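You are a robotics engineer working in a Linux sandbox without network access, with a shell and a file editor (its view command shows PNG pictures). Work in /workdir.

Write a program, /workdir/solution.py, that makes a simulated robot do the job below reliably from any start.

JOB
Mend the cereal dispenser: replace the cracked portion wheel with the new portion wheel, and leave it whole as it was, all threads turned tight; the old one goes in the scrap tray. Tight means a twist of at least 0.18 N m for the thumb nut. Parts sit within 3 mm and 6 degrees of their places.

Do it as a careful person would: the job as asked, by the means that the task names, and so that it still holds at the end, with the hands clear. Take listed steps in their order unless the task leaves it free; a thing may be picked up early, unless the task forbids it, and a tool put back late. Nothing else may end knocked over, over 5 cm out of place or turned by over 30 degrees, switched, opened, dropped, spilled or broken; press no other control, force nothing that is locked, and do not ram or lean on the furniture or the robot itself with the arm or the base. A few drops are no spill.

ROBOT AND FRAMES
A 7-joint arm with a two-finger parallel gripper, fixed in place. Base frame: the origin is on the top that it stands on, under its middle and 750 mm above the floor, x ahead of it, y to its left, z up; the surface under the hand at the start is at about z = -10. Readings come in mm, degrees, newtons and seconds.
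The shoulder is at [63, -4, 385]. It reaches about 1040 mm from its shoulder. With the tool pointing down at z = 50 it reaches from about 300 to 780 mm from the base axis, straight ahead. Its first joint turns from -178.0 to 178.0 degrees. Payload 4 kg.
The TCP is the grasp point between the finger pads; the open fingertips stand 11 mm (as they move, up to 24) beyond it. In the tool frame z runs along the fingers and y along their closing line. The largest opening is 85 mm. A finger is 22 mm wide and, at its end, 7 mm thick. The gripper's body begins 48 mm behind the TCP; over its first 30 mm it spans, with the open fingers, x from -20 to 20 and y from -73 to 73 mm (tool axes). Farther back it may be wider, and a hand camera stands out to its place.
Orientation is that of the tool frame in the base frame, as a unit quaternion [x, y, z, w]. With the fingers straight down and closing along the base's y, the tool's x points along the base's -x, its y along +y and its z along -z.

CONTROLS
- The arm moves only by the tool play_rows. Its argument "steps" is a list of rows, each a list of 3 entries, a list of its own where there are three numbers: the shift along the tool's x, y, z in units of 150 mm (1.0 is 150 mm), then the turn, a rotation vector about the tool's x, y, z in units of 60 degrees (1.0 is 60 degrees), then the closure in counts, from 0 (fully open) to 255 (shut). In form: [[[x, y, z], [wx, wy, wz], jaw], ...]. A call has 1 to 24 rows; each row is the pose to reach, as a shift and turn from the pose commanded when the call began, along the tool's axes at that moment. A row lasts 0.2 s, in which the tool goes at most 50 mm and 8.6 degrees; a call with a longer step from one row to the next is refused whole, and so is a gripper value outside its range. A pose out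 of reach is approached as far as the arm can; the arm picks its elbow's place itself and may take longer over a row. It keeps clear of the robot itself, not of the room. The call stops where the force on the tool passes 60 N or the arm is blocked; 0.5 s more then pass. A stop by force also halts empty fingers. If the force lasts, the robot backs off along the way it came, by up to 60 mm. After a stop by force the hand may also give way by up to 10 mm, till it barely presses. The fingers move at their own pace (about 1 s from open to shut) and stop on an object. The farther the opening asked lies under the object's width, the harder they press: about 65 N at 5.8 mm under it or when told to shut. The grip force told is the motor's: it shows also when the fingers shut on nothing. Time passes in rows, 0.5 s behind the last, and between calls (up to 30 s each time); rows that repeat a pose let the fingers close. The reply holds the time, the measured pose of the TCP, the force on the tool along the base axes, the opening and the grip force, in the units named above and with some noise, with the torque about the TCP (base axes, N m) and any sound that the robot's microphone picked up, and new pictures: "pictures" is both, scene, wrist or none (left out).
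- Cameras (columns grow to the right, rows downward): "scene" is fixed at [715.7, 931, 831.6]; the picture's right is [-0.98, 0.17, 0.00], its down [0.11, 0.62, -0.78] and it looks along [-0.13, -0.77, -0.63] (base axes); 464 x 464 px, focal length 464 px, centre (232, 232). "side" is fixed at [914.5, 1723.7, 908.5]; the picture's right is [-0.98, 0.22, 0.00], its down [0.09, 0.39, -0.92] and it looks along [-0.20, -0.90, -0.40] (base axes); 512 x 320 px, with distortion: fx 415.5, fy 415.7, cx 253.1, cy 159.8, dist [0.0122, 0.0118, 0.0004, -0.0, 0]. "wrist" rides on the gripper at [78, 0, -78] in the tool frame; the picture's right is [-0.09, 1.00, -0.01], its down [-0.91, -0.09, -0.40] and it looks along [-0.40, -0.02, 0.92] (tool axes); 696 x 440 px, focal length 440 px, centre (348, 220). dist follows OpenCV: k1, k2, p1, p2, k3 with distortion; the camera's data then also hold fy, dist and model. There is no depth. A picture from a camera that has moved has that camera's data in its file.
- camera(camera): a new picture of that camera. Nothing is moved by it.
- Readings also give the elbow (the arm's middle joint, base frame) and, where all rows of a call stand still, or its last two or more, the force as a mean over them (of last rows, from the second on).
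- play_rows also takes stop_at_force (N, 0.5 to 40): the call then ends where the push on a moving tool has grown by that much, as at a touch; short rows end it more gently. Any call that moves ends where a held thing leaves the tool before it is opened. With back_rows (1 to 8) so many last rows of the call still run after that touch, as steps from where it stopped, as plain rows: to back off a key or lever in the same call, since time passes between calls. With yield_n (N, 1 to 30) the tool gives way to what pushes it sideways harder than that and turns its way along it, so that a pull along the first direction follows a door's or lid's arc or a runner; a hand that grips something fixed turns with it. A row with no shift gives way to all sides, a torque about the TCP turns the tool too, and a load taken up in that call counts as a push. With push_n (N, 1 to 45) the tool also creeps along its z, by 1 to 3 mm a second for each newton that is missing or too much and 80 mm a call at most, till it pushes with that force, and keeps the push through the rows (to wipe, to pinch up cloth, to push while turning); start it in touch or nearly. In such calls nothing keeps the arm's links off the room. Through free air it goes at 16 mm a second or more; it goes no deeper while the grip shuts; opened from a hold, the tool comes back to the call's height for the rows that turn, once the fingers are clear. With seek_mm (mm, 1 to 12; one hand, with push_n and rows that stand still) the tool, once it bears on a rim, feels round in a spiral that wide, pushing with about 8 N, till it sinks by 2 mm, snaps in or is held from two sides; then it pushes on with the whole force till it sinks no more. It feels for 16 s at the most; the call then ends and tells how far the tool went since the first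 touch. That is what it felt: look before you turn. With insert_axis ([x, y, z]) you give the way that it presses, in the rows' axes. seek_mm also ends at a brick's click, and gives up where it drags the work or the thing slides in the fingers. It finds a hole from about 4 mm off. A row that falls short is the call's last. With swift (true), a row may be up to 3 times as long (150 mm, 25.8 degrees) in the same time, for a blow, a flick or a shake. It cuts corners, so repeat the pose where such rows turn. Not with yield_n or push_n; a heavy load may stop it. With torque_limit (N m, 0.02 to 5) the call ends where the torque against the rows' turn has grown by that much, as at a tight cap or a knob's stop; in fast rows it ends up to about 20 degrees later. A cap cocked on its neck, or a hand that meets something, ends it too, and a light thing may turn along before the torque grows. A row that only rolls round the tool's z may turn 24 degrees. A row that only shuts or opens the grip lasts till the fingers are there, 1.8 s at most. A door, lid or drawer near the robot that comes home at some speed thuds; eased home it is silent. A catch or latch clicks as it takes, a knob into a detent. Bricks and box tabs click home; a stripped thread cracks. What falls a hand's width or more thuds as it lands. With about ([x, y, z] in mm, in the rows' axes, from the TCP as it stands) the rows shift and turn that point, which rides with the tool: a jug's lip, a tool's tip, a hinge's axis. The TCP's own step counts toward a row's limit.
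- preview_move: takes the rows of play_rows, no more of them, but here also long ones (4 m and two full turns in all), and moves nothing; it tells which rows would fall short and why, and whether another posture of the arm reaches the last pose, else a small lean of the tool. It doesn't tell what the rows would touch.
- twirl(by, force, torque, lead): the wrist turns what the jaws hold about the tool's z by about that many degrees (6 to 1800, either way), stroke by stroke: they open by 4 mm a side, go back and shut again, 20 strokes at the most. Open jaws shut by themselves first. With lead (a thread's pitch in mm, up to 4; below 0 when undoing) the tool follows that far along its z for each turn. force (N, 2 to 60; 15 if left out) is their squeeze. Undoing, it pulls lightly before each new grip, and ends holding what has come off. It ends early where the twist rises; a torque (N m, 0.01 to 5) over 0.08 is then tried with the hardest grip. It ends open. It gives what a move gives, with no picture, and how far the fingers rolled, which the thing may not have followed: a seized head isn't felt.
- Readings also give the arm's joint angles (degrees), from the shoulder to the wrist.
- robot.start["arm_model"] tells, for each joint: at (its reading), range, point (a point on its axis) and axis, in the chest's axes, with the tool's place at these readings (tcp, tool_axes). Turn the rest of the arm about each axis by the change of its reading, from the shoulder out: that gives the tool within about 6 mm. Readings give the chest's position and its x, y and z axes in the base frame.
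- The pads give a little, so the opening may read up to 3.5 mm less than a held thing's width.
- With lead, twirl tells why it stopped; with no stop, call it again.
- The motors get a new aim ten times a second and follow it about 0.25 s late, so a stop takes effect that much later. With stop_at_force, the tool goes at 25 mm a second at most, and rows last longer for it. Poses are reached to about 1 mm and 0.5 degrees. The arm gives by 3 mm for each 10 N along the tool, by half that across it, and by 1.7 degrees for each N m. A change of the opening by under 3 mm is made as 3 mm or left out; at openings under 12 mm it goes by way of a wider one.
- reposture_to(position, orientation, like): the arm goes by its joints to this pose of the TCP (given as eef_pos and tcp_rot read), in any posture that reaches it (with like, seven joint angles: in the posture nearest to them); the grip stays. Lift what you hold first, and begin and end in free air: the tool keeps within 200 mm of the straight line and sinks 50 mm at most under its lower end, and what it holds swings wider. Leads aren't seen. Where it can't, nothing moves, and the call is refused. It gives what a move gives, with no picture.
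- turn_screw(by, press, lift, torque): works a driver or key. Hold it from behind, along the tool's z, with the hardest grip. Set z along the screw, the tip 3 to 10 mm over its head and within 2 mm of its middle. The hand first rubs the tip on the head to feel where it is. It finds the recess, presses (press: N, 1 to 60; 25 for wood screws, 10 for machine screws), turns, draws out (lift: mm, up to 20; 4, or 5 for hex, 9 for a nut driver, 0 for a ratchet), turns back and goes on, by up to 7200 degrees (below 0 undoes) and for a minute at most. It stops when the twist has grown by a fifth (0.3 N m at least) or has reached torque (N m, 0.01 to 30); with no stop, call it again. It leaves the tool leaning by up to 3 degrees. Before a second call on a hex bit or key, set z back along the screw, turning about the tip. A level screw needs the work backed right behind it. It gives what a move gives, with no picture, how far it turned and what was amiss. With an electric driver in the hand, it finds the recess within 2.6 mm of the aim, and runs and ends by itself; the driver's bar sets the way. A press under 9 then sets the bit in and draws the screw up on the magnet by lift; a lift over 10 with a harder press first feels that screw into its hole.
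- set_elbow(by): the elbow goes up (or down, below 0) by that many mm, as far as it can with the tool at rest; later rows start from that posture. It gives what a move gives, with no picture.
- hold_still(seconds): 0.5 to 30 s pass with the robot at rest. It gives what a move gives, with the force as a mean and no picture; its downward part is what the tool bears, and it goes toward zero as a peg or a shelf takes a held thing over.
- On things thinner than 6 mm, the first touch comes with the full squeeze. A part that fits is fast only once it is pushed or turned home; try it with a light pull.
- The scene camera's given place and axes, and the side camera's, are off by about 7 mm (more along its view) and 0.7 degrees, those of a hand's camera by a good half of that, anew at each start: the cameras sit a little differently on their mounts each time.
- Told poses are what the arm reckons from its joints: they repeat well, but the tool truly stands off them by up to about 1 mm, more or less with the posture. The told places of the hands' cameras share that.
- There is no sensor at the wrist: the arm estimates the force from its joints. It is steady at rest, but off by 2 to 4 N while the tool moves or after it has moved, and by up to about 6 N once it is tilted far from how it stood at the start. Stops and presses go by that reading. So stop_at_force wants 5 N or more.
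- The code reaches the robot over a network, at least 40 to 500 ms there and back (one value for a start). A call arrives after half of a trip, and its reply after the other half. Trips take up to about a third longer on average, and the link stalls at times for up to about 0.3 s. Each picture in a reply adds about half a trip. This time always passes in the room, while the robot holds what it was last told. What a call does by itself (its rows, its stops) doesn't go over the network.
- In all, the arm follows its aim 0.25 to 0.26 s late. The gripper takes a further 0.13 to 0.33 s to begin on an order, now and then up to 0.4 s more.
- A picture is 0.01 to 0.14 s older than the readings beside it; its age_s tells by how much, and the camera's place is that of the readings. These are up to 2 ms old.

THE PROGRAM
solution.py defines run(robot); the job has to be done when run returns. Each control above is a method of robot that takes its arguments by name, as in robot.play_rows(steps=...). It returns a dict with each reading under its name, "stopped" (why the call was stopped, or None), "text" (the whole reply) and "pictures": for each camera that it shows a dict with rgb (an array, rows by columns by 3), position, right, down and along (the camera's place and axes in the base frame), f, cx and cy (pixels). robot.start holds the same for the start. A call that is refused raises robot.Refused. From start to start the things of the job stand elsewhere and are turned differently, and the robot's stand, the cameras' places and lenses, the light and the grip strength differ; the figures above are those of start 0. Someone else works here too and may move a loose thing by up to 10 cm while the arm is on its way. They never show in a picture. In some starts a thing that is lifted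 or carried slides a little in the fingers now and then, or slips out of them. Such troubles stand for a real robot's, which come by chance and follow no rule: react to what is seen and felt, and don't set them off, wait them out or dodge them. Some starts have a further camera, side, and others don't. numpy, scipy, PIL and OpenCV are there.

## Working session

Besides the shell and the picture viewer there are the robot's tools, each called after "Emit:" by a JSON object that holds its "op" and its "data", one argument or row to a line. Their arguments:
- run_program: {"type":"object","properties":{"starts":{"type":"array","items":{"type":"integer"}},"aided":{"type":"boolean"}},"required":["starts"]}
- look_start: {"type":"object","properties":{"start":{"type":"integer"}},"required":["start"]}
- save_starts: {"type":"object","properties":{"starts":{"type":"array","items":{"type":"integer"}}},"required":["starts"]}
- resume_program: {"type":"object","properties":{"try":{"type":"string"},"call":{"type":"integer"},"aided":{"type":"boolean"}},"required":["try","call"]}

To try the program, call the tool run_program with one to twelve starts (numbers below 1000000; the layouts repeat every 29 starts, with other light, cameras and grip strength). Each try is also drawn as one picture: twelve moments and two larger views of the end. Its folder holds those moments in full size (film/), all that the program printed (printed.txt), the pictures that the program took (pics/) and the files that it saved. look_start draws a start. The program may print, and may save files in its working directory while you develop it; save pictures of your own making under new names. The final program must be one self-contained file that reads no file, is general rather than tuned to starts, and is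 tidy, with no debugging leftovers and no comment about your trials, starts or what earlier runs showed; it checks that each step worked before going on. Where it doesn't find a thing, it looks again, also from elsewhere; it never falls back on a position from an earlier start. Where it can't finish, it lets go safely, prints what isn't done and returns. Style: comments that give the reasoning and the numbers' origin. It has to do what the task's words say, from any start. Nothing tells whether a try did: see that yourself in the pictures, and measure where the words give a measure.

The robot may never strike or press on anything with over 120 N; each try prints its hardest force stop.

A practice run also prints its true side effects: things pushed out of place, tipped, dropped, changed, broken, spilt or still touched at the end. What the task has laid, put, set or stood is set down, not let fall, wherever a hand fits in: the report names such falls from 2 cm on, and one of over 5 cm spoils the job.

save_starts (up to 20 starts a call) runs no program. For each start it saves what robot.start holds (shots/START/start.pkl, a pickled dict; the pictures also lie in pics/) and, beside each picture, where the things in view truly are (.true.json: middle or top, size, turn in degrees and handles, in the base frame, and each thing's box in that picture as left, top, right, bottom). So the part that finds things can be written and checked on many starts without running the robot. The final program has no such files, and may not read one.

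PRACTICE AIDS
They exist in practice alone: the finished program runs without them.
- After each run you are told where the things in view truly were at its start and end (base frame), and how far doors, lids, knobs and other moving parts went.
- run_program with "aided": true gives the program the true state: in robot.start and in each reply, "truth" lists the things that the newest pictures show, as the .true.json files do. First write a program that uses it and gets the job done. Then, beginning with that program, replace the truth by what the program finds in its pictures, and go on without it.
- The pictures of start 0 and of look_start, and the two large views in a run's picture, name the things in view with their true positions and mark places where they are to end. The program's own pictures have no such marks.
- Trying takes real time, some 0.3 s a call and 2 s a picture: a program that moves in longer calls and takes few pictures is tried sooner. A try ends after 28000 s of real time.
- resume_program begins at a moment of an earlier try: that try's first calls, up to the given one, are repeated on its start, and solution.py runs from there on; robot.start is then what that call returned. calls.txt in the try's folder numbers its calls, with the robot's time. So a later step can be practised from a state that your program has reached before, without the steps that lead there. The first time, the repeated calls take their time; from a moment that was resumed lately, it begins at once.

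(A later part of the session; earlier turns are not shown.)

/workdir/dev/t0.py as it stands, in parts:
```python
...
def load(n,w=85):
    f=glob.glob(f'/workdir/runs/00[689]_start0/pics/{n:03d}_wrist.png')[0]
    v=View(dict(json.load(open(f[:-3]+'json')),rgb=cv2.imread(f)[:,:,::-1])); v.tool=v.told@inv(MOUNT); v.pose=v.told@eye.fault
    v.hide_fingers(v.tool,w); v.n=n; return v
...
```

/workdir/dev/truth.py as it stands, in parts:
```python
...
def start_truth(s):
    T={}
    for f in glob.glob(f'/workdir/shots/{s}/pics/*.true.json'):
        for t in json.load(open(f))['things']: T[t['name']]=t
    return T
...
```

```bash
cd /workdir && cat dev/t0.py dev/t_cal.py dev/t_map.py dev/tune.py dev/truth.py; ls runs | head -50; ls runs/015_start29 runs/015_start29/pics
```

```text
exec(open('/workdir/dev/all.py').read())
d0=pickle.load(open('/workdir/shots/0/start.pkl','rb'))
MOUNT=inv(frame(d0['eef_pos'],Rotation.from_quat(d0['tcp_rot']).as_matrix()))@View(d0['pictures']['wrist']).told
PARTS=make_parts(); lid,hop,nut,sti,baf,old,new=PARTS
eye=Eye()
def load(n,w=85):
    f=glob.glob(f'/workdir/runs/00[689]_start0/pics/{n:03d}_wrist.png')[0]
    v=View(dict(json.load(open(f[:-3]+'json')),rgb=cv2.imread(f)[:,:,::-1])); v.tool=v.told@inv(MOUNT); v.pose=v.told@eye.fault
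    v.hide_fingers(v.tool,w); v.n=n; return v
D=np.array([555,144.])
sg=[]
for part,ns in((lid,(3,7,11,14,18)),(baf,(68,72,77,80))):
    for n in ns:
        v=load(n); p=eye.find(v,part,D,-5+part.seat*.98,60,Eye.ROUGH)
        if p is not None: sg.append((part,v,p))
print(len(sg),eye.calibrate(sg),eye.scale,eye.table,eye.fault[:3,3],baf.pose[:2,3],yaw_of(baf.pose))
if __name__=='__main__':
  ims=[]
  for part,n,w,z in((lid,35,60,0),(hop,62,40,0),(hop,40,60,120),(nut,117,60,0),(nut,85,55,162.3),(sti,142,50,0),(sti,122,60,142),(baf,167,60,0),(baf,146,50,116),(old,171,60,90),(old,192,50,4),(new,210,60,0)):
    v=load(n,w); p=eye.find(v,part,v.tool[:2,3],eye.table+z*eye.scale,120)
    print(part.name,n,eye.last,p is not None and (p[:3,3],yaw_of(p)))
    ims.append(overlay(v,[(part,p,eye.scale)] if p is not None else [],str(n),.95))
  sheet(ims,3)
exec(open('/workdir/dev/all.py').read())
import time
def true_sz(s):
    T=start_truth(s%29); names=['cracked portion wheel','baffle plate','cereal stirrer','thumb nut','cereal hopper','hopper lid','portion wheel']
    h=[90,142,116,136,142,162,162.3,178.3,120,230,222,256,0,52]
    return np.polyfit(h,np.concatenate([T[n]['foot_top_z'] for n in names]),1),T
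def cal(L):
    (S,Z),T=true_sz(L.start); D=np.array(T['hopper lid']['centre'][:2])
    eye=Eye(); lid=PARTS[0]; sg=[]; sup=[]
    for i in (3,7,9,11,13,17):
        v=L.view(i); p=eye.find(v,lid,D+(20,-20),213,100,Eye.ROUGH); sup.append(eye.last)
        if p is not None: sg.append((lid,v,p))
    q=eye.calibrate(sg)
    return eye,sg,(np.array(sup),round(q,2),lid.pose[:2,3]-D,round(eye.table-Z,1),round(eye.scale-S,4),round(lid.pose[2,3]-Z-222*S,1),eye.fault[:3,3],turn_of(eye.fault))
PARTS=make_parts()
if __name__=='__main__':
  ims=[]
  for d in sorted(glob.glob('/workdir/runs/015*')):
    L=Log(d.split('/')[-1]); t=time.time(); eye,sg,out=cal(L); print(L.start,*out,round(time.time()-t,1))
    ims.append(overlay(sg[-2][1],[(PARTS[0],PARTS[0].pose,eye.scale)],str(L.start),.7))
  sheet(ims,4)
__name__='x'
exec(open('/workdir/dev/t_cal.py').read())
ims=[]
for d in sorted(glob.glob('/workdir/runs/015*')):
    L=Log(d.split('/')[-1]); eye,sg,out=cal(L); print(L.start,*out[1:6])
    vs=[L.view(i,eye.fault) for i in L.idx]; t=time.time()
    T=Table(eye.table,PARTS[0].pose[:2,3],vs); t=time.time()-t
    st=np.array([np.where(T.in_sight(v)[...,None],v.level(v.rgb,T.cells,T.z),np.nan) for v in vs]); im=np.nan_to_num(np.nanmean(st,0))[:,:,::-1]*1.3
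    im[T.bare]=im[T.bare]*.7+(0,70,0)
    ims.append(cv2.resize(np.clip(im,0,255).astype(np.uint8)[::-1][10:330,110:],None,fx=1.6,fy=1.6))
print(t); sheet(ims,4)
def tune(part,make,par,obs,rounds=(0.6,0.3,0.3,0.15,0.1)):
    """obs: [eye,view,pose,slack]"""
    def cost(p):
        part.shape=make(**p); c=[]
        for e,v,pose,sl in obs:
            m=Match(v,part,pose,e.scale,5); r=m.misses(pose,e.scale); c.append(np.log1p((r/.8)**2).mean())
        return np.mean(c)
    for st in rounds:
        part.shape=make(**par); sup=[]
        for o in obs: o[2],q=o[0].fit(o[1],part,o[2],o[3]); sup.append(q)
        best=cost(par)
        for k in par:
            for d in (st,-st):
                moved=False
                for _ in range(6):
                    q=dict(par); q[k]=round(q[k]+d,2); c=cost(q)
                    if c>=best-1e-4: break
                    par,best,moved=q,c,True
                if moved: break
    part.shape=make(**par)
    print(part.name,round(best,3),par,np.array(sup))
    return par
MAKE=dict(
lid=(lambda r,lo,hi,m:Shape((lo,hi,arc(r)),(12,34,arc(13)),mark=m),dict(r=65.6,lo=8.4,hi=11.6,m=12.5)),
wheel=(lambda hr,lo,hi,far,w,m:Shape((0,52,arc(hr)),*[(lo,hi,bar(a,10,far,w)) for a in range(0,360,60)],mark=m),dict(hr=12,lo=1,hi=24,far=54,w=4,m=4.6)),
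baffle=(lambda r,ri,w0,br,far,tw,h,t,m:Shape((0,t,arc(r),np.r_[arc(ri,w0,180-w0),arc(br,180-w0,w0)]),(0,t,bar(90,60,far,tw)),(0,h,arc(59),arc(ri)),(0,20,arc(br)),mark=m),dict(r=67,ri=55,w0=30,br=19,far=84,tw=16,h=12,t=4,m=13)),
stirrer=(lambda hr,lo,hi,far,w,m:Shape((0,20,arc(hr)),*[(lo,hi,bar(a,10,far,w)) for a in (0,120,240)],mark=m),dict(hr=12,lo=2,hi=8,far=44,w=4,m=4.6)),
nut=(lambda r,d,lo,hi:Shape((lo,hi,lobed(r,d,8))),dict(r=16,d=.6,lo=1,hi=16)),
hopper=(lambda ro,ri,lo,hi:Shape(*[(z,z,arc(ro),arc(ri)) for z in (lo,hi)],clear=True),dict(ro=64,ri=60,lo=0,hi=110)))
def cupshape(ro,ri,h,near,far,y0,y1,ph):
    posts=[(0,ph,bar(90,near,far,y1-y0)+(side*(y0+y1)/2,0)) for side in(-1,1)]
    return Shape((0,h,arc(ro),arc(ri)),*posts)
MAKE['cup']=(cupshape,dict(ro=64,ri=58,h=26,near=70,far=84,y0=9,y1=15,ph=44))
import json,glob,numpy as np
def start_truth(s):
    T={}
    for f in glob.glob(f'/workdir/shots/{s}/pics/*.true.json'):
        for t in json.load(open(f))['things']: T[t['name']]=t
    return T
if __name__=='__main__':
    names=['cracked portion wheel','portion wheel','baffle plate','cereal stirrer','thumb nut','cereal hopper','hopper lid']
    A=[];Z=[];Y=[]
    for s in range(29):
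        T=start_truth(s)
        A.append(np.concatenate([T[n]['size'] for n in names])); Z.append(np.concatenate([T[n]['foot_top_z'] for n in names]+[[T['scrap']['top'][2],0]]))
    A=np.array(A);Z=np.array(Z)
    sc=A.sum(1); sc/= (sc/A[:,18]).mean()*124
    print(np.round(sc,4))
    d=(A*sc[:,None]).sum(0)/(sc**2).sum()
    h=((Z-Z[:,2:3])*sc[:,None]).sum(0)/(sc**2).sum()
    zt=(Z[:,:14]-h[:14]*sc[:,None]).mean(1); print(np.round(zt,2))
    for i,n in enumerate(names): print(n,np.round(d[3*i:3*i+3],2),np.round(h[2*i:2*i+2],2))
    print(h[14],np.abs(A-d*sc[:,None]).max(0).round(1), np.abs(Z-zt[:,None]-h*sc[:,None]).max(0).round(1))
003_start0
004_start0
005_start0
006_start0
007_start0
008_start0
009_start0
010_start0
011_start0
012_start0
013_start0
014_start0
015_start29
015_start30
015_start31
015_start32
015_start33
015_start34
015_start36
015_start42
015_start45
015_start50
015_start51
015_start56
runs/015_start29:
calls.txt
film
film.png
log.pkl
pics
printed.txt
solution.py

runs/015_start29/pics:
000_scene.json
000_scene.png
000_side.json
000_side.png
000_wrist.json
000_wrist.png
004_wrist.json
004_wrist.png
006_wrist.json
006_wrist.png
008_wrist.json
008_wrist.png
011_wrist.json
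011_wrist.png
013_wrist.json
013_wrist.png
016_wrist.json
016_wrist.png
018_wrist.json
018_wrist.png
020_wrist.json
020_wrist.png
```

View /workdir/start0/pics/000_scene.png

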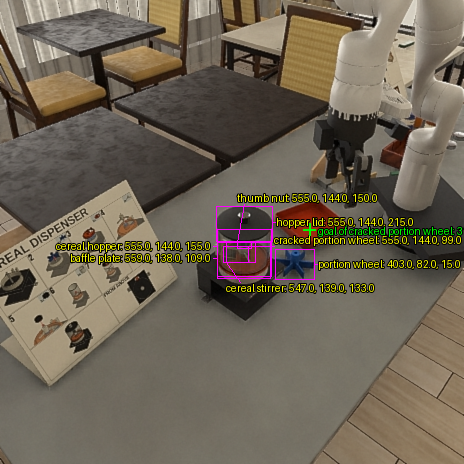

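View /workdir/start0/pics/000_wrist.png

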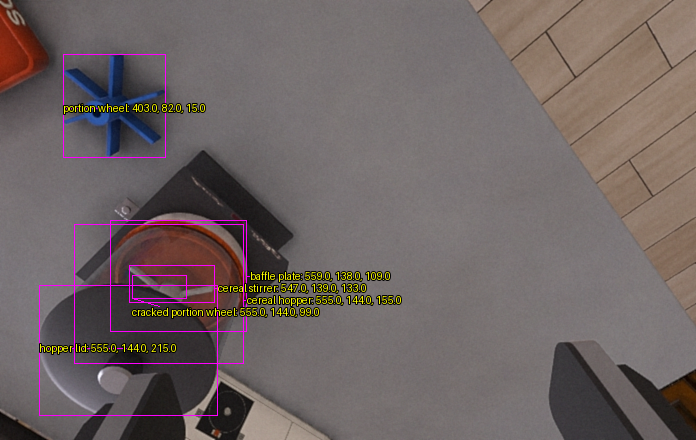

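```bash
cd /workdir && cat dev/ecom.py dev/e4.py dev/e6.py dev/e7.py dev/e8.py dev/e9.py | cut -c1-220; cat dev/lib0.py | head -80
```

```text
D=np.array([555,144.]); ZT=-10
def at(xy,z): return np.array([xy[0],xy[1],z],float)
def views(a,z,lst,safe):
    for az,el,d in lst:
        p,R=a.view_pose(at(D,z),d,az,el)
        if a.p[2]<safe: a.go(at(a.p,safe))
        a.go(at(p,max(p[2],safe)),R); a.go(p,R,hold=1); a.pic()
def putdown(a,xy,z,w,safe):
    a.go(at(xy,a.p[2])); a.go(at(xy,z+8),hold=2); a.say('above'); a.go(at(xy,z-4),step=2,stop_at_force=6); a.say('down')
    a.grip(w); a.say('open'); a.go(at(xy,z+60),hold=1); a.pic(); a.go(at(xy,safe))
def settle(a,p,R=None,n=2):
    p=np.array(p,float); R=a.R if R is None else R
    a.go(p,R,hold=1)
    for i in range(n):
        q,Q=a.pose()
        print('  settle err',np.round(q-p,2),np.round(np.degrees(Rot.from_matrix(Q@R.T).as_rotvec()),2))
        if np.linalg.norm(q-p)<0.3: break
        a.go(a.p+p-q,hold=1)
    q,Q=a.pose(); print('  settle end',np.round(q-p,2))
def tr(a,*n):
    for k in n:
        t=a.truth.get(k); print('   TRUE',k,t and (t['centre'],t['yaw'],t['tilt'],t['foot_top_z']))
def putdown(a,xy,z,w,safe):
    a.go(at(xy,a.p[2])); a.go(at(xy,z+8),hold=2); a.say('above'); a.go(at(xy,z-6),step=2,stop_at_force=6); a.say('down')
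    a.grip(w); a.say('open'); a.go(at(xy,z+60),hold=1); a.pic(); a.go(at(xy,safe))
def probe(a,name,C,ztop,zseat,offs):
    for o in offs:
        settle(a,at(C+o,ztop+5),n=1); a.go(at(a.p,zseat-3),step=3,stop_at_force=8); a.say(f'{name} off {o} left {a.p[2]-zseat:.1f}')
        if o!=offs[-1]: a.go(at(a.p,ztop+8),step=15)
    a.pic(); tr(a,name)
def roll(a,by,dz=0,turn=23,hold=0,**kw):
    n=int(np.ceil(abs(by)/turn))
    ps=[(a.p+np.array([0,0,dz*i/n]),a.R@Rot.from_euler('z',by*i/n,degrees=True).as_matrix()) for i in range(1,n+1)]
    steps=[[[0,0,-dz*i/n/150],[0,0,by*i/n/60],int(a.jaw)] for i in range(1,n+1)]
    steps+=steps[-1:]*hold
    a.last=a.r.play_rows(steps=steps,**kw)
    if a.last['stopped'] or 'out of reach' in a.last['text']: a.sync()
    else: a.p,a.R=ps[-1]
def run(robot):
    a=Arm(robot,jaw=255); print(a.last['joint angles'])
    a.by([0,0,25],step=5); a.say('lift'); a.pic()
    a.go(R=down(100),turn=20);a.say(); R=down(10); a.go(R=R,turn=20); a.say(); print(a.last['joint angles'])
    putdown(a,(450,-170),188.8-166,50,230); tr(a,'thumb nut')
    views(a,130,((10,45,170),(10,85,200)),220)
    a.go(at(D,200),R); a.grip(40); settle(a,at(D,142+24-9)); a.say('at stirrer'); a.pic(); a.grip(0); a.say('grip'); a.pic()
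    a.by([0,0,40],step=5); a.say('lift'); a.pic(); tr(a,'cereal stirrer')
    putdown(a,(600,-50),157-134,40,220); tr(a,'cereal stirrer')
    views(a,120,((10,45,170),(10,85,200)),200)
    a.go(at(D,200),R); a.grip(55); settle(a,at(D,118+23-11)); a.say('at baffle'); a.pic(); a.grip(0); a.say('grip'); a.pic()
    a.by([0,0,65],step=5); a.say('lift'); a.pic(); tr(a,'baffle plate')
    putdown(a,(480,-50),130-109,55,220); tr(a,'baffle plate')
    views(a,100,((10,45,190),(10,85,220)),200)
    a.go(at(D,200),R); a.grip(45); settle(a,at(D,124+24-17)); a.say('at wheel'); a.pic(); a.grip(0); a.say('grip'); a.pic()
    a.by([0,0,90],step=6); a.say('lift'); a.pic(); tr(a,'cracked portion wheel')
    putdown(a,(311,-68),131-80,45,220); tr(a,'cracked portion wheel')
    views(a,110,((10,45,190),(10,85,220),(100,60,180),(-60,66,150)),200)
    W=(403,82)
    a.go(at(W,200),R); a.go(at(W,120),hold=1); a.pic(); a.say('over new')
def run(robot):
    a=Arm(robot,jaw=255); print(a.last['joint angles'])
    def R(by,dz=0,**kw):
        try: roll(a,by,dz,**kw)
        except robot.Refused as e:
            print('refused',e); roll(a,by,0,**kw); a.by([0,0,dz])
        a.say(f'roll {by}'); print('    ',a.last['joint angles'])
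    a.by([0,0,-1.0])
    R(135,-135/360*1.25); a.pic(); tr(a,'thumb nut')
    for i in range(6):
        a.grip(39); R(-270); a.grip(27); R(270,-270/360*1.25,torque_limit=0.3); a.pic(); tr(a,'thumb nut')
def run(robot):
    a=Arm(robot,jaw=174); print(a.last['joint angles'])
    def R(by,dz=0,**kw):
        roll(a,by,dz,**kw)
        a.say(f'roll {by}')
    a.grip(39); a.go([554.6,144.6,169.6],down(-24))
    R(-169); a.grip(27); R(270,-0.94)
    a.grip(39); R(-270); a.grip(27); R(270,-0.94); a.pic(); tr(a,'thumb nut')
    a.grip(39); R(-270); a.grip(27); R(180,-0.62); a.pic(); tr(a,'thumb nut','cereal stirrer')
    a.grip(39); R(-180); a.grip(0)
    for i in range(34):
        R(8,-0.027,turn=4,hold=3)
        if i%3==2: a.pic(); tr(a,'thumb nut','cereal stirrer','portion wheel')
        if abs(a.last['torque'][2])>2.5 or 'crack' in a.last['text']: break
    a.grip(40); a.say(); a.pic(); tr(a,'thumb nut','cereal stirrer','portion wheel')
def run(robot):
    a=Arm(robot,jaw=135); print(a.last['joint angles']); R=down(10)
    C=np.array([554.6,144.0])
    a.go(at(C,260)); a.go(R=R); a.say(); print(a.last['joint angles'],a.last['elbow'])
    a.last=robot.set_elbow(by=300); a.say('elbow'); print(a.last['joint angles'],a.last['elbow'])
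    B=(480,271.3); off=R[:2,1]*57.7
    a.go(at(B,260)); a.grip(30); settle(a,at(B,92)); a.pic(); a.grip(0); a.say('grip'); a.go(at(B,275)); a.go(at(C+off,275),hold=1); a.go(at(C+off,225),hold=1); a.pic(); tr(a,'cereal hopper')
    probe(a,'cereal hopper',C+off,205+8,205,[(3,0),(0,3),(-3,0),(0,-3),(1.5,0),(0,1.5),(-1.5,0),(0,-1.5),(0,0)])
    a.go(at(a.p,220)); settle(a,at(C+off+[2.5,2.5],216)); 
    a.last=robot.play_rows(steps=[[[0,0,0],[0,0,0],255]]*5,push_n=8,seek_mm=5); a.sync(); a.say('seek'); print(a.last['stopped']); a.pic(); tr(a,'cereal hopper')
    a.grip(30); a.go(at(a.p,280)); a.go(at(C,280),hold=1); a.pic(); tr(a,'cereal hopper')
    B=(620,379.8)
    a.go(at(B,280)); a.grip(50); settle(a,at(B,33)); a.grip(0); a.say('grip'); a.go(at(B,265)); a.go(at(C,265),hold=1); a.pic(); tr(a,'hopper lid')
    probe(a,'hopper lid',C,241.5+8,241.5,[(3,0),(0,3),(-3,0),(0,-3),(1.5,0),(0,1.5),(-1.5,0),(0,-1.5),(0,0)])
    a.go(at(a.p,258)); settle(a,at(C+[2.5,2.5],252)); 
    a.last=robot.play_rows(steps=[[[0,0,0],[0,0,0],255]]*5,push_n=8,seek_mm=5); a.sync(); a.say('seek'); print(a.last['stopped']); a.pic(); tr(a,'cereal hopper','hopper lid')
    a.grip(50); a.go(at(C,300),hold=1); a.pic(); tr(a,'hopper lid','cereal hopper')
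    print(robot.preview_move(steps=[[[3,0,0],[0,0,0],0]]))
def run(robot):
    a=Arm(robot,jaw=255); a.say()
    for j in (250,246,242,238,234,228,220,200,165):
        a.jaw=j; a.play([(a.p,a.R)]); a.say(str(j)); a.pic(); tr(a,'cereal hopper')
import numpy as np, cv2, json, pickle
from scipy.spatial.transform import Rotation as Rot

def down(yaw):
    """fingers down, tool x pointing to heading yaw (deg)"""
    c,s=np.cos(np.radians(yaw)),np.sin(np.radians(yaw))
    return np.array([[c,s,0],[s,-c,0],[0,0,-1.0]])

class Arm:
    def __init__(s,robot,jaw=None):
        s.r=robot; s.last=robot.start; s.sync()
        s.jaw=jaw if jaw is not None else 0
    def pose(s):
        return np.array(s.last['eef_pos'],float),Rot.from_quat(s.last['tcp_rot']).as_matrix()
    def sync(s):
        s.p,s.R=s.pose()
    def rows(s,way,step=45,turn=8,jaw=None):
        out=[];p,R=s.p,s.R
        for q,Q in way:
            rv=Rot.from_matrix(R.T@Q).as_rotvec()
            n=int(max(1,np.ceil(np.linalg.norm(q-p)/step),np.ceil(np.degrees(np.linalg.norm(rv))/turn)))
            for i in range(1,n+1):
                out.append((p+(q-p)*i/n,R@Rot.from_rotvec(rv*i/n).as_matrix()))
            p,R=q,Q
        return out
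    def play(s,poses,**kw):
        for i in range(0,len(poses),24):
            ch=poses[i:i+24]
            steps=[[list(map(float,s.R.T@(q-s.p)/150)),list(map(float,np.degrees(Rot.from_matrix(s.R.T@Q).as_rotvec())/60)),int(s.jaw)] for q,Q in ch]
            s.last=s.r.play_rows(steps=steps,**kw)
            if s.last['stopped']:
                s.sync(); return s.last
            s.p,s.R=ch[-1]
            p,R=s.pose()
            if np.linalg.norm(p-s.p)>12 or Rot.from_matrix(R.T@s.R).magnitude()>0.07:
                s.say('SHORT'); s.sync()
                if 'push_n' not in kw and 'yield_n' not in kw: raise SystemError('short')
        return s.last
    def go(s,p=None,R=None,step=45,turn=8,hold=0,**kw):
        p=s.p if p is None else np.array(p,float); R=s.R if R is None else R
        ps=s.rows([(p,R)],step,turn); ps+= [ps[-1]]*hold
        return s.play(ps,**kw)
    def by(s,d,**kw): return s.go(s.p+np.array(d,float),**kw)
    def grip(s,w):
        s.jaw=int(np.clip(round(255*(1-w/85.)),0,255))
        return s.play([(s.p,s.R)])
    def say(s,tag=''):
        l=s.last;p,R=s.pose()
        print(tag,'t',l['time'],'p',l['eef_pos'],'err',np.round(p-s.p,1),'rerr',np.round(np.degrees(Rot.from_matrix(R@s.R.T).as_rotvec()),1),'yaw %.1f'%np.degrees(np.arctan2(R[1,0],R[0,0])),'F',l['force'],'T',l['torque'],'w',l['width'],'g',l['grasp_force'],'stop',l['stopped'] and l['stopped'][:70],[x for x in l['text'].split('\n') if x.split(':')[0] not in('time','eef_pos','tcp_rot','force','torque','width','grasp_force','joint angles','elbow','chest position','chest axes',"joints allow a turn about the tool's z of") and not x.startswith('stopped')])
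    def pic(s,cam='wrist'):
        r=s.r.camera(camera=cam); s.truth={t['name']:t for t in r.get('truth',[])}
        return r['pictures'][cam]
    def mount(s,pic):
        p,R=s.pose()
        s.cp=R.T@(np.array(pic['position'])-p); s.cR=R.T@np.array([pic['right'],pic['down'],pic['along']]).T
    def view_pose(s,target,dist,az,el):
        """camera at azimuth az (from target), elevation el, looking at target; tool x up/outward"""
        a,e=np.radians(az),np.radians(el)
        d=np.array([np.cos(a)*np.cos(e),np.sin(a)*np.cos(e),np.sin(e)])
        tilt=(90-23.5)-el
        R=down(az)@Rot.from_euler('y',-tilt,degrees=True).as_matrix()
        c=np.array(target)+d*dist
        return c-R@np.array([78,0,-78.]),R
```

```bash
cd /workdir && cat > /tmp/m.py <<'E'
import cv2,glob,numpy as np
ns=[28,55,109,135,161,186,219,200,242]
ims=[cv2.resize(cv2.imread(glob.glob(f'/workdir/runs/00[689]_start0/pics/{n:03d}_wrist.png')[0]),None,fx=.8,fy=.8) for n in ns]
cv2.imwrite('/workdir/v/m.png',np.vstack([np.hstack(ims[i:i+3]) for i in (0,3,6)]))
E
python3 /tmp/m.py; python3 - <<'E'
import sys; sys.path.insert(0,'/workdir/dev')
from truth import start_truth
for k,v in start_truth(0).items(): print(v)
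E
```

```text
{'name': 'portion wheel', 'centre': [403.0, 82.0, 15.0], 'size': [101.0, 90.0, 49.0], 'yaw': 101.0, 'tilt': 0, 'foot_top_z': [-10.0, 39.0], 'box': [275, 249, 314, 279]}
{'name': 'baffle plate', 'centre': [559.0, 138.0, 109.0], 'size': [126.0, 142.0, 19.0], 'yaw': -143.0, 'tilt': 0, 'foot_top_z': [99.0, 118.0], 'box': [217, 242, 270, 278]}
{'name': 'cereal stirrer', 'centre': [547.0, 139.0, 133.0], 'size': [64.0, 73.0, 19.0], 'yaw': -143.0, 'tilt': 0, 'foot_top_z': [124.0, 142.0], 'box': [226, 241, 255, 262]}
{'name': 'cereal hopper', 'centre': [555.0, 144.0, 155.0], 'size': [120.0, 120.0, 103.0], 'yaw': -143.0, 'tilt': 0, 'foot_top_z': [103.0, 206.0], 'box': [217, 229, 271, 276]}
{'name': 'hopper lid', 'centre': [555.0, 144.0, 215.0], 'size': [124.0, 124.0, 32.0], 'yaw': -143.0, 'tilt': 0, 'foot_top_z': [199.0, 231.0], 'box': [216, 206, 272, 241]}
{'name': 'thumb nut', 'centre': [555.0, 144.0, 150.0], 'size': [31.0, 31.0, 15.0], 'yaw': -143.0, 'tilt': 0, 'foot_top_z': [143.0, 158.0], 'box': [237, 242, 251, 248]}
{'name': 'cracked portion wheel', 'centre': [555.0, 144.0, 99.0], 'size': [101.0, 90.0, 49.0], 'yaw': -143.0, 'tilt': 0, 'foot_top_z': [75.0, 124.0], 'box': [223, 246, 248, 262]}
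{'name': 'scrap', 'top': [311.0, -68.0, -5.0], 'size': [151.0, 151.0], 'yaw': -161.0}
```

View /workdir/v/m.png

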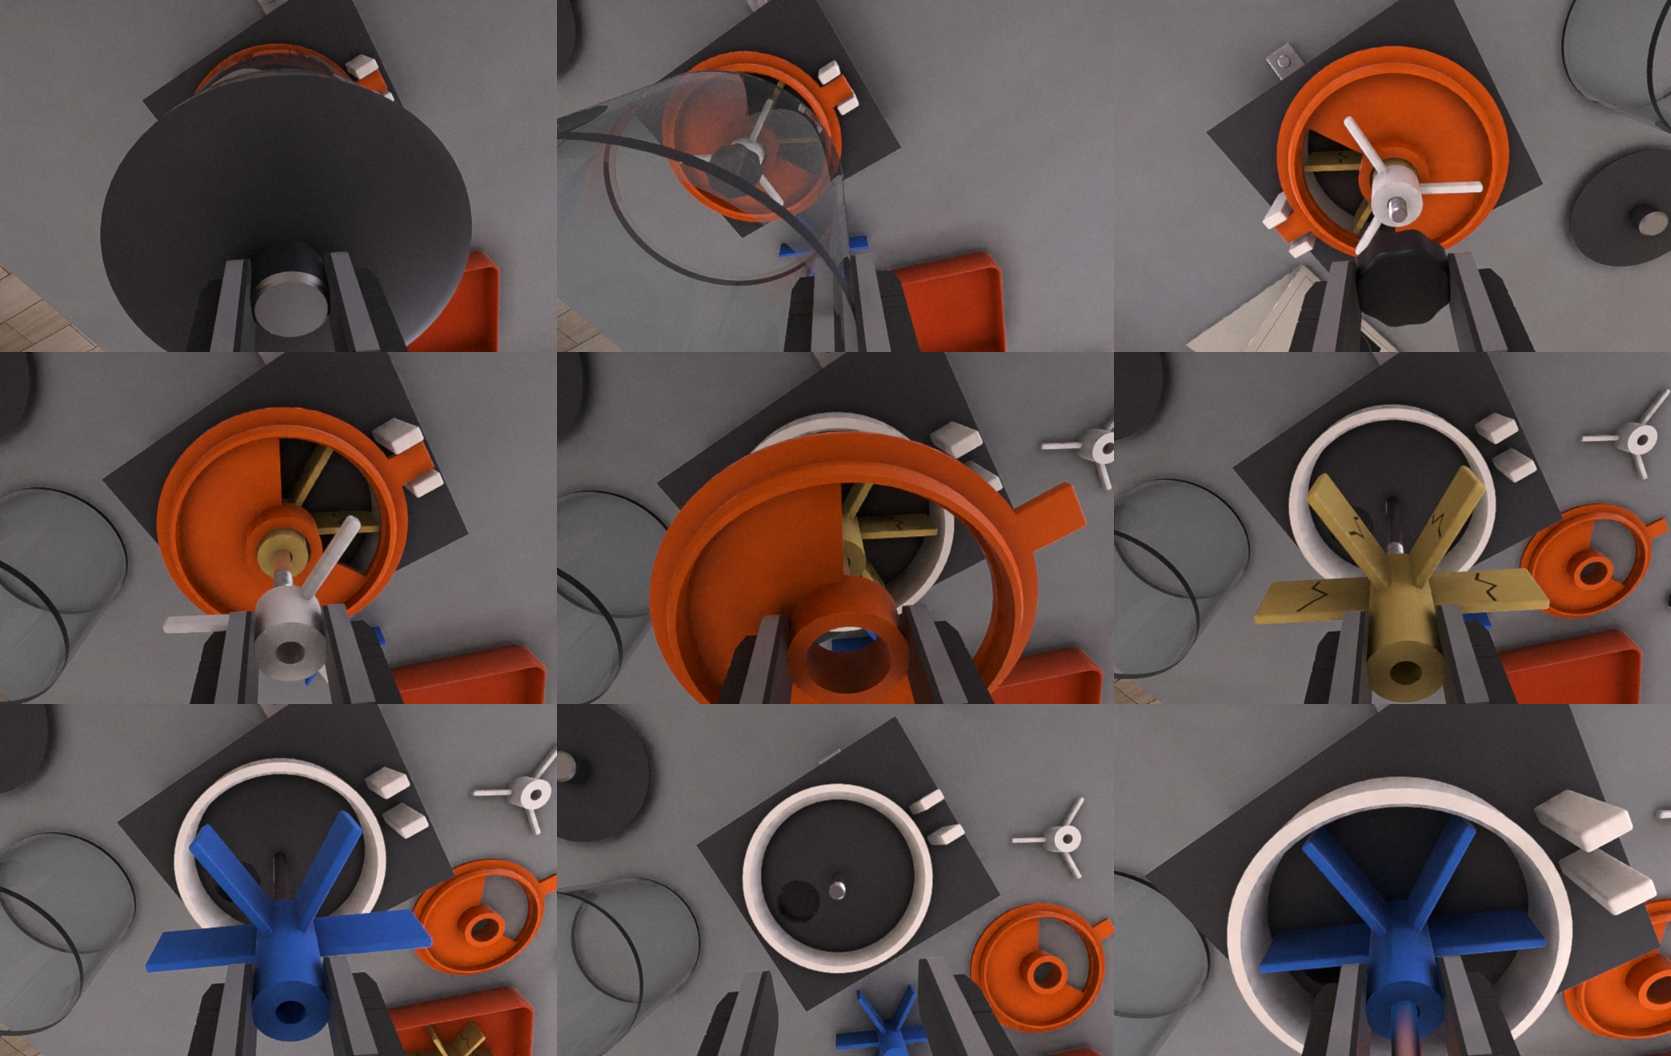

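```bash
cd /workdir && cat dev/e3.py dev/e5.py | cut -c1-200; for r in 007 008 010; do echo == $r; grep -n -i -E "twirl|TRUE thumb|roll" runs/${r}_start0/printed.txt | cut -c1-420 | head -24; done
```

```text
def run(robot):
    a=Arm(robot,jaw=120); print(a.last['joint angles'])
    for i in range(8):
        a.last=robot.twirl(by=-360,force=25,lead=-1.5); a.sync(); a.say('twirl');  print(a.last['joint angles']); a.pic(); print(a.truth.get('thumb nut'))
        if a.last['grasp_force']>3: break
def run(robot):
    a=Arm(robot,jaw=120); print(a.last['joint angles']); R=down(10)
    C=np.array([554.6,144.3])
    W=(403,82)
    settle(a,at(W,39+24-13),R); a.grip(0); a.say('grip'); a.go(at(W,215)); a.go(at(C,215),hold=1); a.pic(); tr(a,'portion wheel')
    probe(a,'portion wheel',C,135+78,135,[(3,0),(0,2),(-2,0),(0,-1.2),(0,0)])
    a.grip(45); a.go(at(C,220),hold=1); a.pic(); tr(a,'portion wheel')
    B=(479.8,-50.6)
    a.go(at(B,220)); a.grip(55); settle(a,at(B,21.5)); a.grip(0); a.say('grip'); a.go(at(B,195)); a.go(at(C,195),hold=1); a.pic(); tr(a,'baffle plate')
    probe(a,'baffle plate',C,130+25,130,[(3,0),(0,2),(-2,0),(0,-1.2),(0,0)])
    a.grip(55); a.go(at(C,220),hold=1); a.pic(); tr(a,'baffle plate')
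    B=(600.7,-50)
    a.go(at(B,220)); a.grip(45); settle(a,at(B,23.7)); a.grip(0); a.say('grip'); a.go(at(B,195)); a.go(at(C,195),hold=1); a.pic(); tr(a,'cereal stirrer')
    probe(a,'cereal stirrer',C,157+29,157,[(3,0),(0,2),(-2,0),(0,-1.2),(0,0)])
    a.grip(45); a.go(at(C,220),hold=1); a.pic(); tr(a,'cereal stirrer')
    B=(450.2,-163)
    a.go(at(B,220)); a.grip(50); settle(a,at(B,17)); 
    for j in range(150,190,3):
        a.jaw=j; a.play([(a.p,a.R)]); print(j,a.last['width'],a.last['grasp_force'])
    a.grip(0); a.say('grip'); a.go(at(B,195)); a.go(at(C,195),hold=1); a.pic(); tr(a,'thumb nut')
    probe(a,'thumb nut',C,170+11,170,[(3,0),(0,2),(-2,0),(0,-1.2),(0,0)])
    print(a.last['text'])
== 007
2:twirl t 172.3 p [554.8, 145.0, 173.1] err [0. 0. 0.] rerr [0. 0. 0.] yaw -170.2 F [0.3, 0.6, 0.6] T [-0.04, -0.04, -0.04] w 44.4 g 0.1 stop None ['mean force: [0.26, 0.55, 0.59]', 'fingers rolled: -360.0', 'strokes: 3']
5:twirl t 211.0 p [554.2, 144.6, 175.3] err [0. 0. 0.] rerr [0. 0. 0.] yaw -170.5 F [-0.5, 0.3, 0.4] T [-0.06, 0.03, -0.04] w 44.4 g 0.0 stop None ['mean force: [-0.42, 0.44, 0.36]', 'fingers rolled: -360.0', 'strokes: 3']
8:twirl t 249.2 p [554.5, 144.8, 177.7] err [0. 0. 0.] rerr [0. 0. 0.] yaw -169.8 F [0.3, 0.8, 0.0] T [-0.15, 0.09, -0.01] w 44.4 g 0.0 stop None ['mean force: [0.39, 0.78, -0.22]', 'fingers rolled: -360.0', 'strokes: 3']
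11:twirl t 287.5 p [553.9, 144.9, 179.9] err [0. 0. 0.] rerr [0. 0. 0.] yaw -169.7 F [-1.1, 1.0, -0.2] T [-0.05, -0.01, -0.14] w 44.4 g 0.0 stop None ['mean force: [-0.74, 0.99, -1.01]', 'fingers rolled: -360.0', 'strokes: 3']
14:twirl t 327.0 p [553.8, 145.2, 182.2] err [0. 0. 0.] rerr [0. 0. 0.] yaw -170.1 F [0.2, 1.5, 2.0] T [-0.22, 0.14, -0.02] w 44.0 g 0.0 stop None ['mean force: [0.11, 1.04, 1.3]', 'fingers rolled: -360.0', 'strokes: 3']
17:twirl t 363.3 p [554.9, 144.7, 188.8] err [0. 0. 0.] rerr [0. 0. 0.] yaw -169.8 F [-0.2, -0.9, -1.2] T [0.01, 0.05, -0.13] w 29.6 g 64.7 stop it has come off its thread and is still held ['fingers rolled: -360.0', 'strokes: 3']
== 008
9:   TRUE thumb nut ([450.0, -163.0, -2.0], 38.0, 0, [-10.0, 5.0])
== 010
2:roll 135 t 687.5 p [554.3, 145.0, 176.6] err [-0.3  0.2  1. ] rerr [-0.6 -0.4  0.3] yaw -125.1 F [-2.7, -0.4, 3.5] T [-0.17, -0.09, -0.14] w 29.6 g 64.0 stop None []
4:   TRUE thumb nut ([555.0, 144.0, 158.0], -99.0, 0, [150.0, 165.0])
5:roll -270 t 693.9 p [555.1, 144.0, 176.1] err [ 0.5 -0.8  0.5] rerr [0.2 0.1 0.1] yaw 144.7 F [-0.9, 0.7, 2.0] T [-0.17, -0.01, 0.09] w 39.6 g 0.0 stop None []
7:roll 270 t 699.8 p [554.9, 145.4, 174.7] err [0.3 0.6 0. ] rerr [ 0.1 -0.1 -0. ] yaw -125.4 F [-2.4, 2.2, 1.5] T [-0.02, -0.23, -0.1] w 29.6 g 17.2 stop None []
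9:   TRUE thumb nut ([555.0, 144.0, 157.0], -10.0, 0, [149.0, 164.0])
10:roll -270 t 705.8 p [554.9, 144.4, 174.2] err [ 0.3 -0.4 -0.5] rerr [ 0.1 -0.   0.3] yaw 145.0 F [0.8, 1.3, 0.2] T [-0.23, 0.23, 0.11] w 38.8 g 0.0 stop None []
12:roll 270 t 712.2 p [554.8, 145.1, 173.1] err [ 0.2  0.3 -0.7] rerr [ 0.2 -0.3  0.4] yaw -125.0 F [-0.1, 2.5, 0.4] T [-0.19, 0.05, -0.12] w 29.6 g 17.5 stop None []
14:   TRUE thumb nut ([555.0, 144.0, 156.0], 80.0, 0, [148.0, 163.0])
15:roll -270 t 718.2 p [555.7, 144.0, 173.8] err [ 1.1 -0.8  0. ] rerr [ 0.2 -0.2  0.3] yaw 145.0 F [-0.5, 1.1, -1.5] T [-0.16, 0.01, 0.0] w 38.8 g 0.1 stop None []
17:roll 270 t 725.3 p [554.5, 144.7, 172.4] err [-0.1 -0.1 -0.4] rerr [ 0.1 -0.3  0.1] yaw -125.2 F [-1.1, 0.2, -0.2] T [-0.05, -0.05, 0.07] w 30.0 g 24.1 stop None []
19:   TRUE thumb nut ([555.0, 144.0, 155.0], 174.0, 0, [147.0, 162.0])
20:roll -270 t 731.4 p [555.5, 144.7, 173.0] err [ 0.9 -0.1  0.2] rerr [ 0.  -0.2  0.3] yaw 145.0 F [-1.2, 0.5, -0.3] T [-0.18, -0.11, -0.02] w 39.2 g 0.0 stop None []
22:roll 270 t 737.0 p [554.8, 145.1, 171.6] err [ 0.2  0.3 -0.3] rerr [ 0.2 -0.2 -0. ] yaw -125.4 F [-3.1, 0.7, 0.4] T [0.15, -0.22, 0.07] w 30.0 g 22.5 stop None []
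24:   TRUE thumb nut ([555.0, 144.0, 154.0], -97.0, 0, [146.0, 162.0])
25:roll -270 t 742.9 p [555.4, 143.9, 172.4] err [ 0.8 -0.9  0.5] rerr [ 0.2 -0.   0.4] yaw 145.1 F [0.6, 0.9, -0.1] T [-0.13, 0.23, -0.24] w 39.2 g 0.1 stop None []
27:roll 270 t 745.8 p [554.5, 143.9, 172.1] err [0. 0. 0.] rerr [0. 0. 0.] yaw 96.6 F [1.2, -0.7, 1.5] T [-0.05, 0.04, -0.07] w 30.0 g 22.1 stop stopped in row 3: the torque grew by the amount asked; the commanded p []
29:   TRUE thumb nut ([555.0, 144.0, 154.0], -145.0, 0, [146.0, 161.0])
30:roll -270 t 751.3 p [554.3, 142.6, 170.6] err [0. 0. 0.] rerr [0. 0. 0.] yaw -113.9 F [0.5, 0.2, 1.0] T [0.02, 0.03, 0.15] w 39.2 g 0.1 stop None ['out of reach, approached as far as the arm can: row 7 (row 7: joint 7 at its end (1 is at the shoulder); short by 2.0 mm and 8.0 degrees)']
32:roll 270 t 757.1 p [555.8, 144.1, 169.6] err [ 1.5  1.5 -0.1] rerr [ 0.3 -0.5  0. ] yaw -23.9 F [1.9, 5.0, -1.2] T [0.08, -0.1, 0.0] w 30.0 g 26.3 stop None []
34:   TRUE thumb nut ([555.0, 144.0, 153.0], -55.0, 0, [145.0, 160.0])
```

```bash
cd /workdir && cut -c1-200 runs/012_start0/printed.txt | tail -42; python3 - <<'E'
import pickle
L=pickle.load(open('/workdir/runs/015_start29/log.pkl','rb'))
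print(L[2][2]['text']); print({k:v for k,v in L[2][2].items() if k not in('text','truth')})
E
```

```text
  settle end [-0.1  0.5  2.4]
hopper lid off (-3, 0) left 15.6 t 964.9 p [551.1, 143.7, 257.1] err [0. 0. 0.] rerr [0. 0. 0.] yaw 10.3 F [0.0, 2.1, 0.5] T [-0.45, -0.06, 0.01] w 24.4 g 64.6 stop stopped in row 3: the force on the 
  settle err [-0.7  1.8  2.5] [0.56 0.17 0.12]
  settle end [0.  1.8 2.4]
hopper lid off (0, -3) left 15.3 t 969.4 p [555.3, 143.2, 256.8] err [0. 0. 0.] rerr [0. 0. 0.] yaw 10.6 F [-1.2, 0.1, 0.8] T [-0.17, -0.05, 0.2] w 24.4 g 64.1 stop stopped in row 4: the force on the 
  settle err [ 0.4 -0.5  2.5] [ 0.12 -0.1  -0.11]
  settle end [ 0.6 -0.3  2.5]
hopper lid off (1.5, 0) left 15.7 t 973.9 p [557.1, 144.5, 257.2] err [0. 0. 0.] rerr [0. 0. 0.] yaw 10.6 F [0.0, 0.9, 0.6] T [-0.35, 0.08, 0.04] w 24.4 g 64.5 stop stopped in row 4: the force on the 
  settle err [-0.8 -0.5  2.3] [-0.21 -0.25  0.11]
  settle end [ 0.  -0.1  2.3]
hopper lid off (0, 1.5) left 15.7 t 978.4 p [554.2, 145.8, 257.2] err [0. 0. 0.] rerr [0. 0. 0.] yaw 10.6 F [0.0, 1.1, 0.8] T [-0.2, 0.17, 0.04] w 24.4 g 65.0 stop stopped in row 4: the force on the t
  settle err [0.  0.6 2.3] [ 0.03 -0.34 -0.  ]
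  settle end [0.  0.2 2.2]
hopper lid off (-1.5, 0) left 15.3 t 982.8 p [553.0, 144.2, 256.8] err [0. 0. 0.] rerr [0. 0. 0.] yaw 10.6 F [-1.2, 1.1, 0.5] T [-0.08, -0.08, -0.06] w 24.4 g 65.0 stop stopped in row 3: the force on 
  settle err [-0.1  0.   2.3] [0.54 0.39 0.01]
  settle end [0.4 0.1 2.3]
hopper lid off (0, -1.5) left 15.3 t 987.2 p [555.0, 142.4, 256.8] err [0. 0. 0.] rerr [0. 0. 0.] yaw 10.5 F [-1.4, 1.4, 0.7] T [-0.28, -0.03, -0.05] w 24.4 g 64.4 stop stopped in row 3: the force on 
  settle err [-0.2 -0.6  2.1] [-0.21 -0.25 -0.  ]
  settle end [1.  0.  2.4]
hopper lid off (0, 0) left 15.4 t 991.6 p [555.4, 144.3, 256.9] err [0. 0. 0.] rerr [0. 0. 0.] yaw 10.7 F [0.3, 0.6, 0.2] T [-0.14, 0.06, -0.06] w 24.4 g 64.8 stop stopped in row 3: the force on the t
   TRUE hopper lid ([556.0, 144.0, 230.0], -142.0, 1, [213.0, 247.0])
  settle err [ 0.9 -0.4  5. ] [-0.12  0.1  -0.11]
  settle err [0.9 0.  5. ] [-0.11 -0.01 -0.11]
SHORT t 996.0 p [558.0, 146.7, 257.0] err [ 2.7 -0.2 15. ] rerr [-0.2 -0.1 -0.1] yaw 10.6 F [-3.4, -0.7, 22.7] T [-0.52, -0.11, -0.09] w 24.4 g 64.6 stop None []
Traceback (most recent call last):
  File "solution.py", line 116, in run
    a.go(at(a.p,258)); settle(a,at(C+[2.5,2.5],252));
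                       ~~~~~~^^^^^^^^^^^^^^^^^^^^^^^
  File "solution.py", line 81, in settle
    a.go(a.p+p-q,hold=1)
    ~~~~^^^^^^^^^^^^^^^^
  File "solution.py", line 42, in go
    return s.play(ps,**kw)
           ~~~~~~^^^^^^^^^
  File "solution.py", line 37, in play
    if 'push_n' not in kw and 'yield_n' not in kw: raise SystemError('short')
                                                   ^^^^^^^^^^^^^^^^^^^^^^^^^^
SystemError: short
time: 5.1
eef_pos: [521.4, 225.3, 405.4]
tcp_rot: [0.438, 0.899, 0.0, 0.0]
force: [0.1, 0.5, -0.6]
torque: [-0.3, -0.15, 0.03]
width: 85.3
grasp_force: 0.1
joint angles: [3.8, 34.5, -42.5, 67.4, 22.5, 86.1, 85.5]
elbow: [294.7, 9.0, 733.9]
joints allow a turn about the tool's z of: [290.0, -110.0]
chest position: [-0.2, -0.1, 384.7]
chest axes: [[1.0, 0.0001, 0.0], [-0.0001, 1.0, 0.0], [0.0, 0.0, 1.0]]
{'stopped': None, 'time': 5.1, 'eef_pos': [521.4, 225.3, 405.4], 'tcp_rot': [0.438, 0.899, 0.0, 0.0], 'force': [0.1, 0.5, -0.6], 'torque': [-0.3, -0.15, 0.03], 'width': 85.3, 'grasp_force': 0.1, 'joint angles': [3.8, 34.5, -42.5, 67.4, 22.5, 86.1, 85.5], 'elbow': [294.7, 9.0, 733.9], "joints allow a turn about the tool's z of": [290.0, -110.0], 'chest position': [-0.2, -0.1, 384.7], 'chest axes': [[1.0, 0.0001, 0.0], [-0.0001, 1.0, 0.0], [0.0, 0.0, 1.0]], 'pictures': {}}
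```

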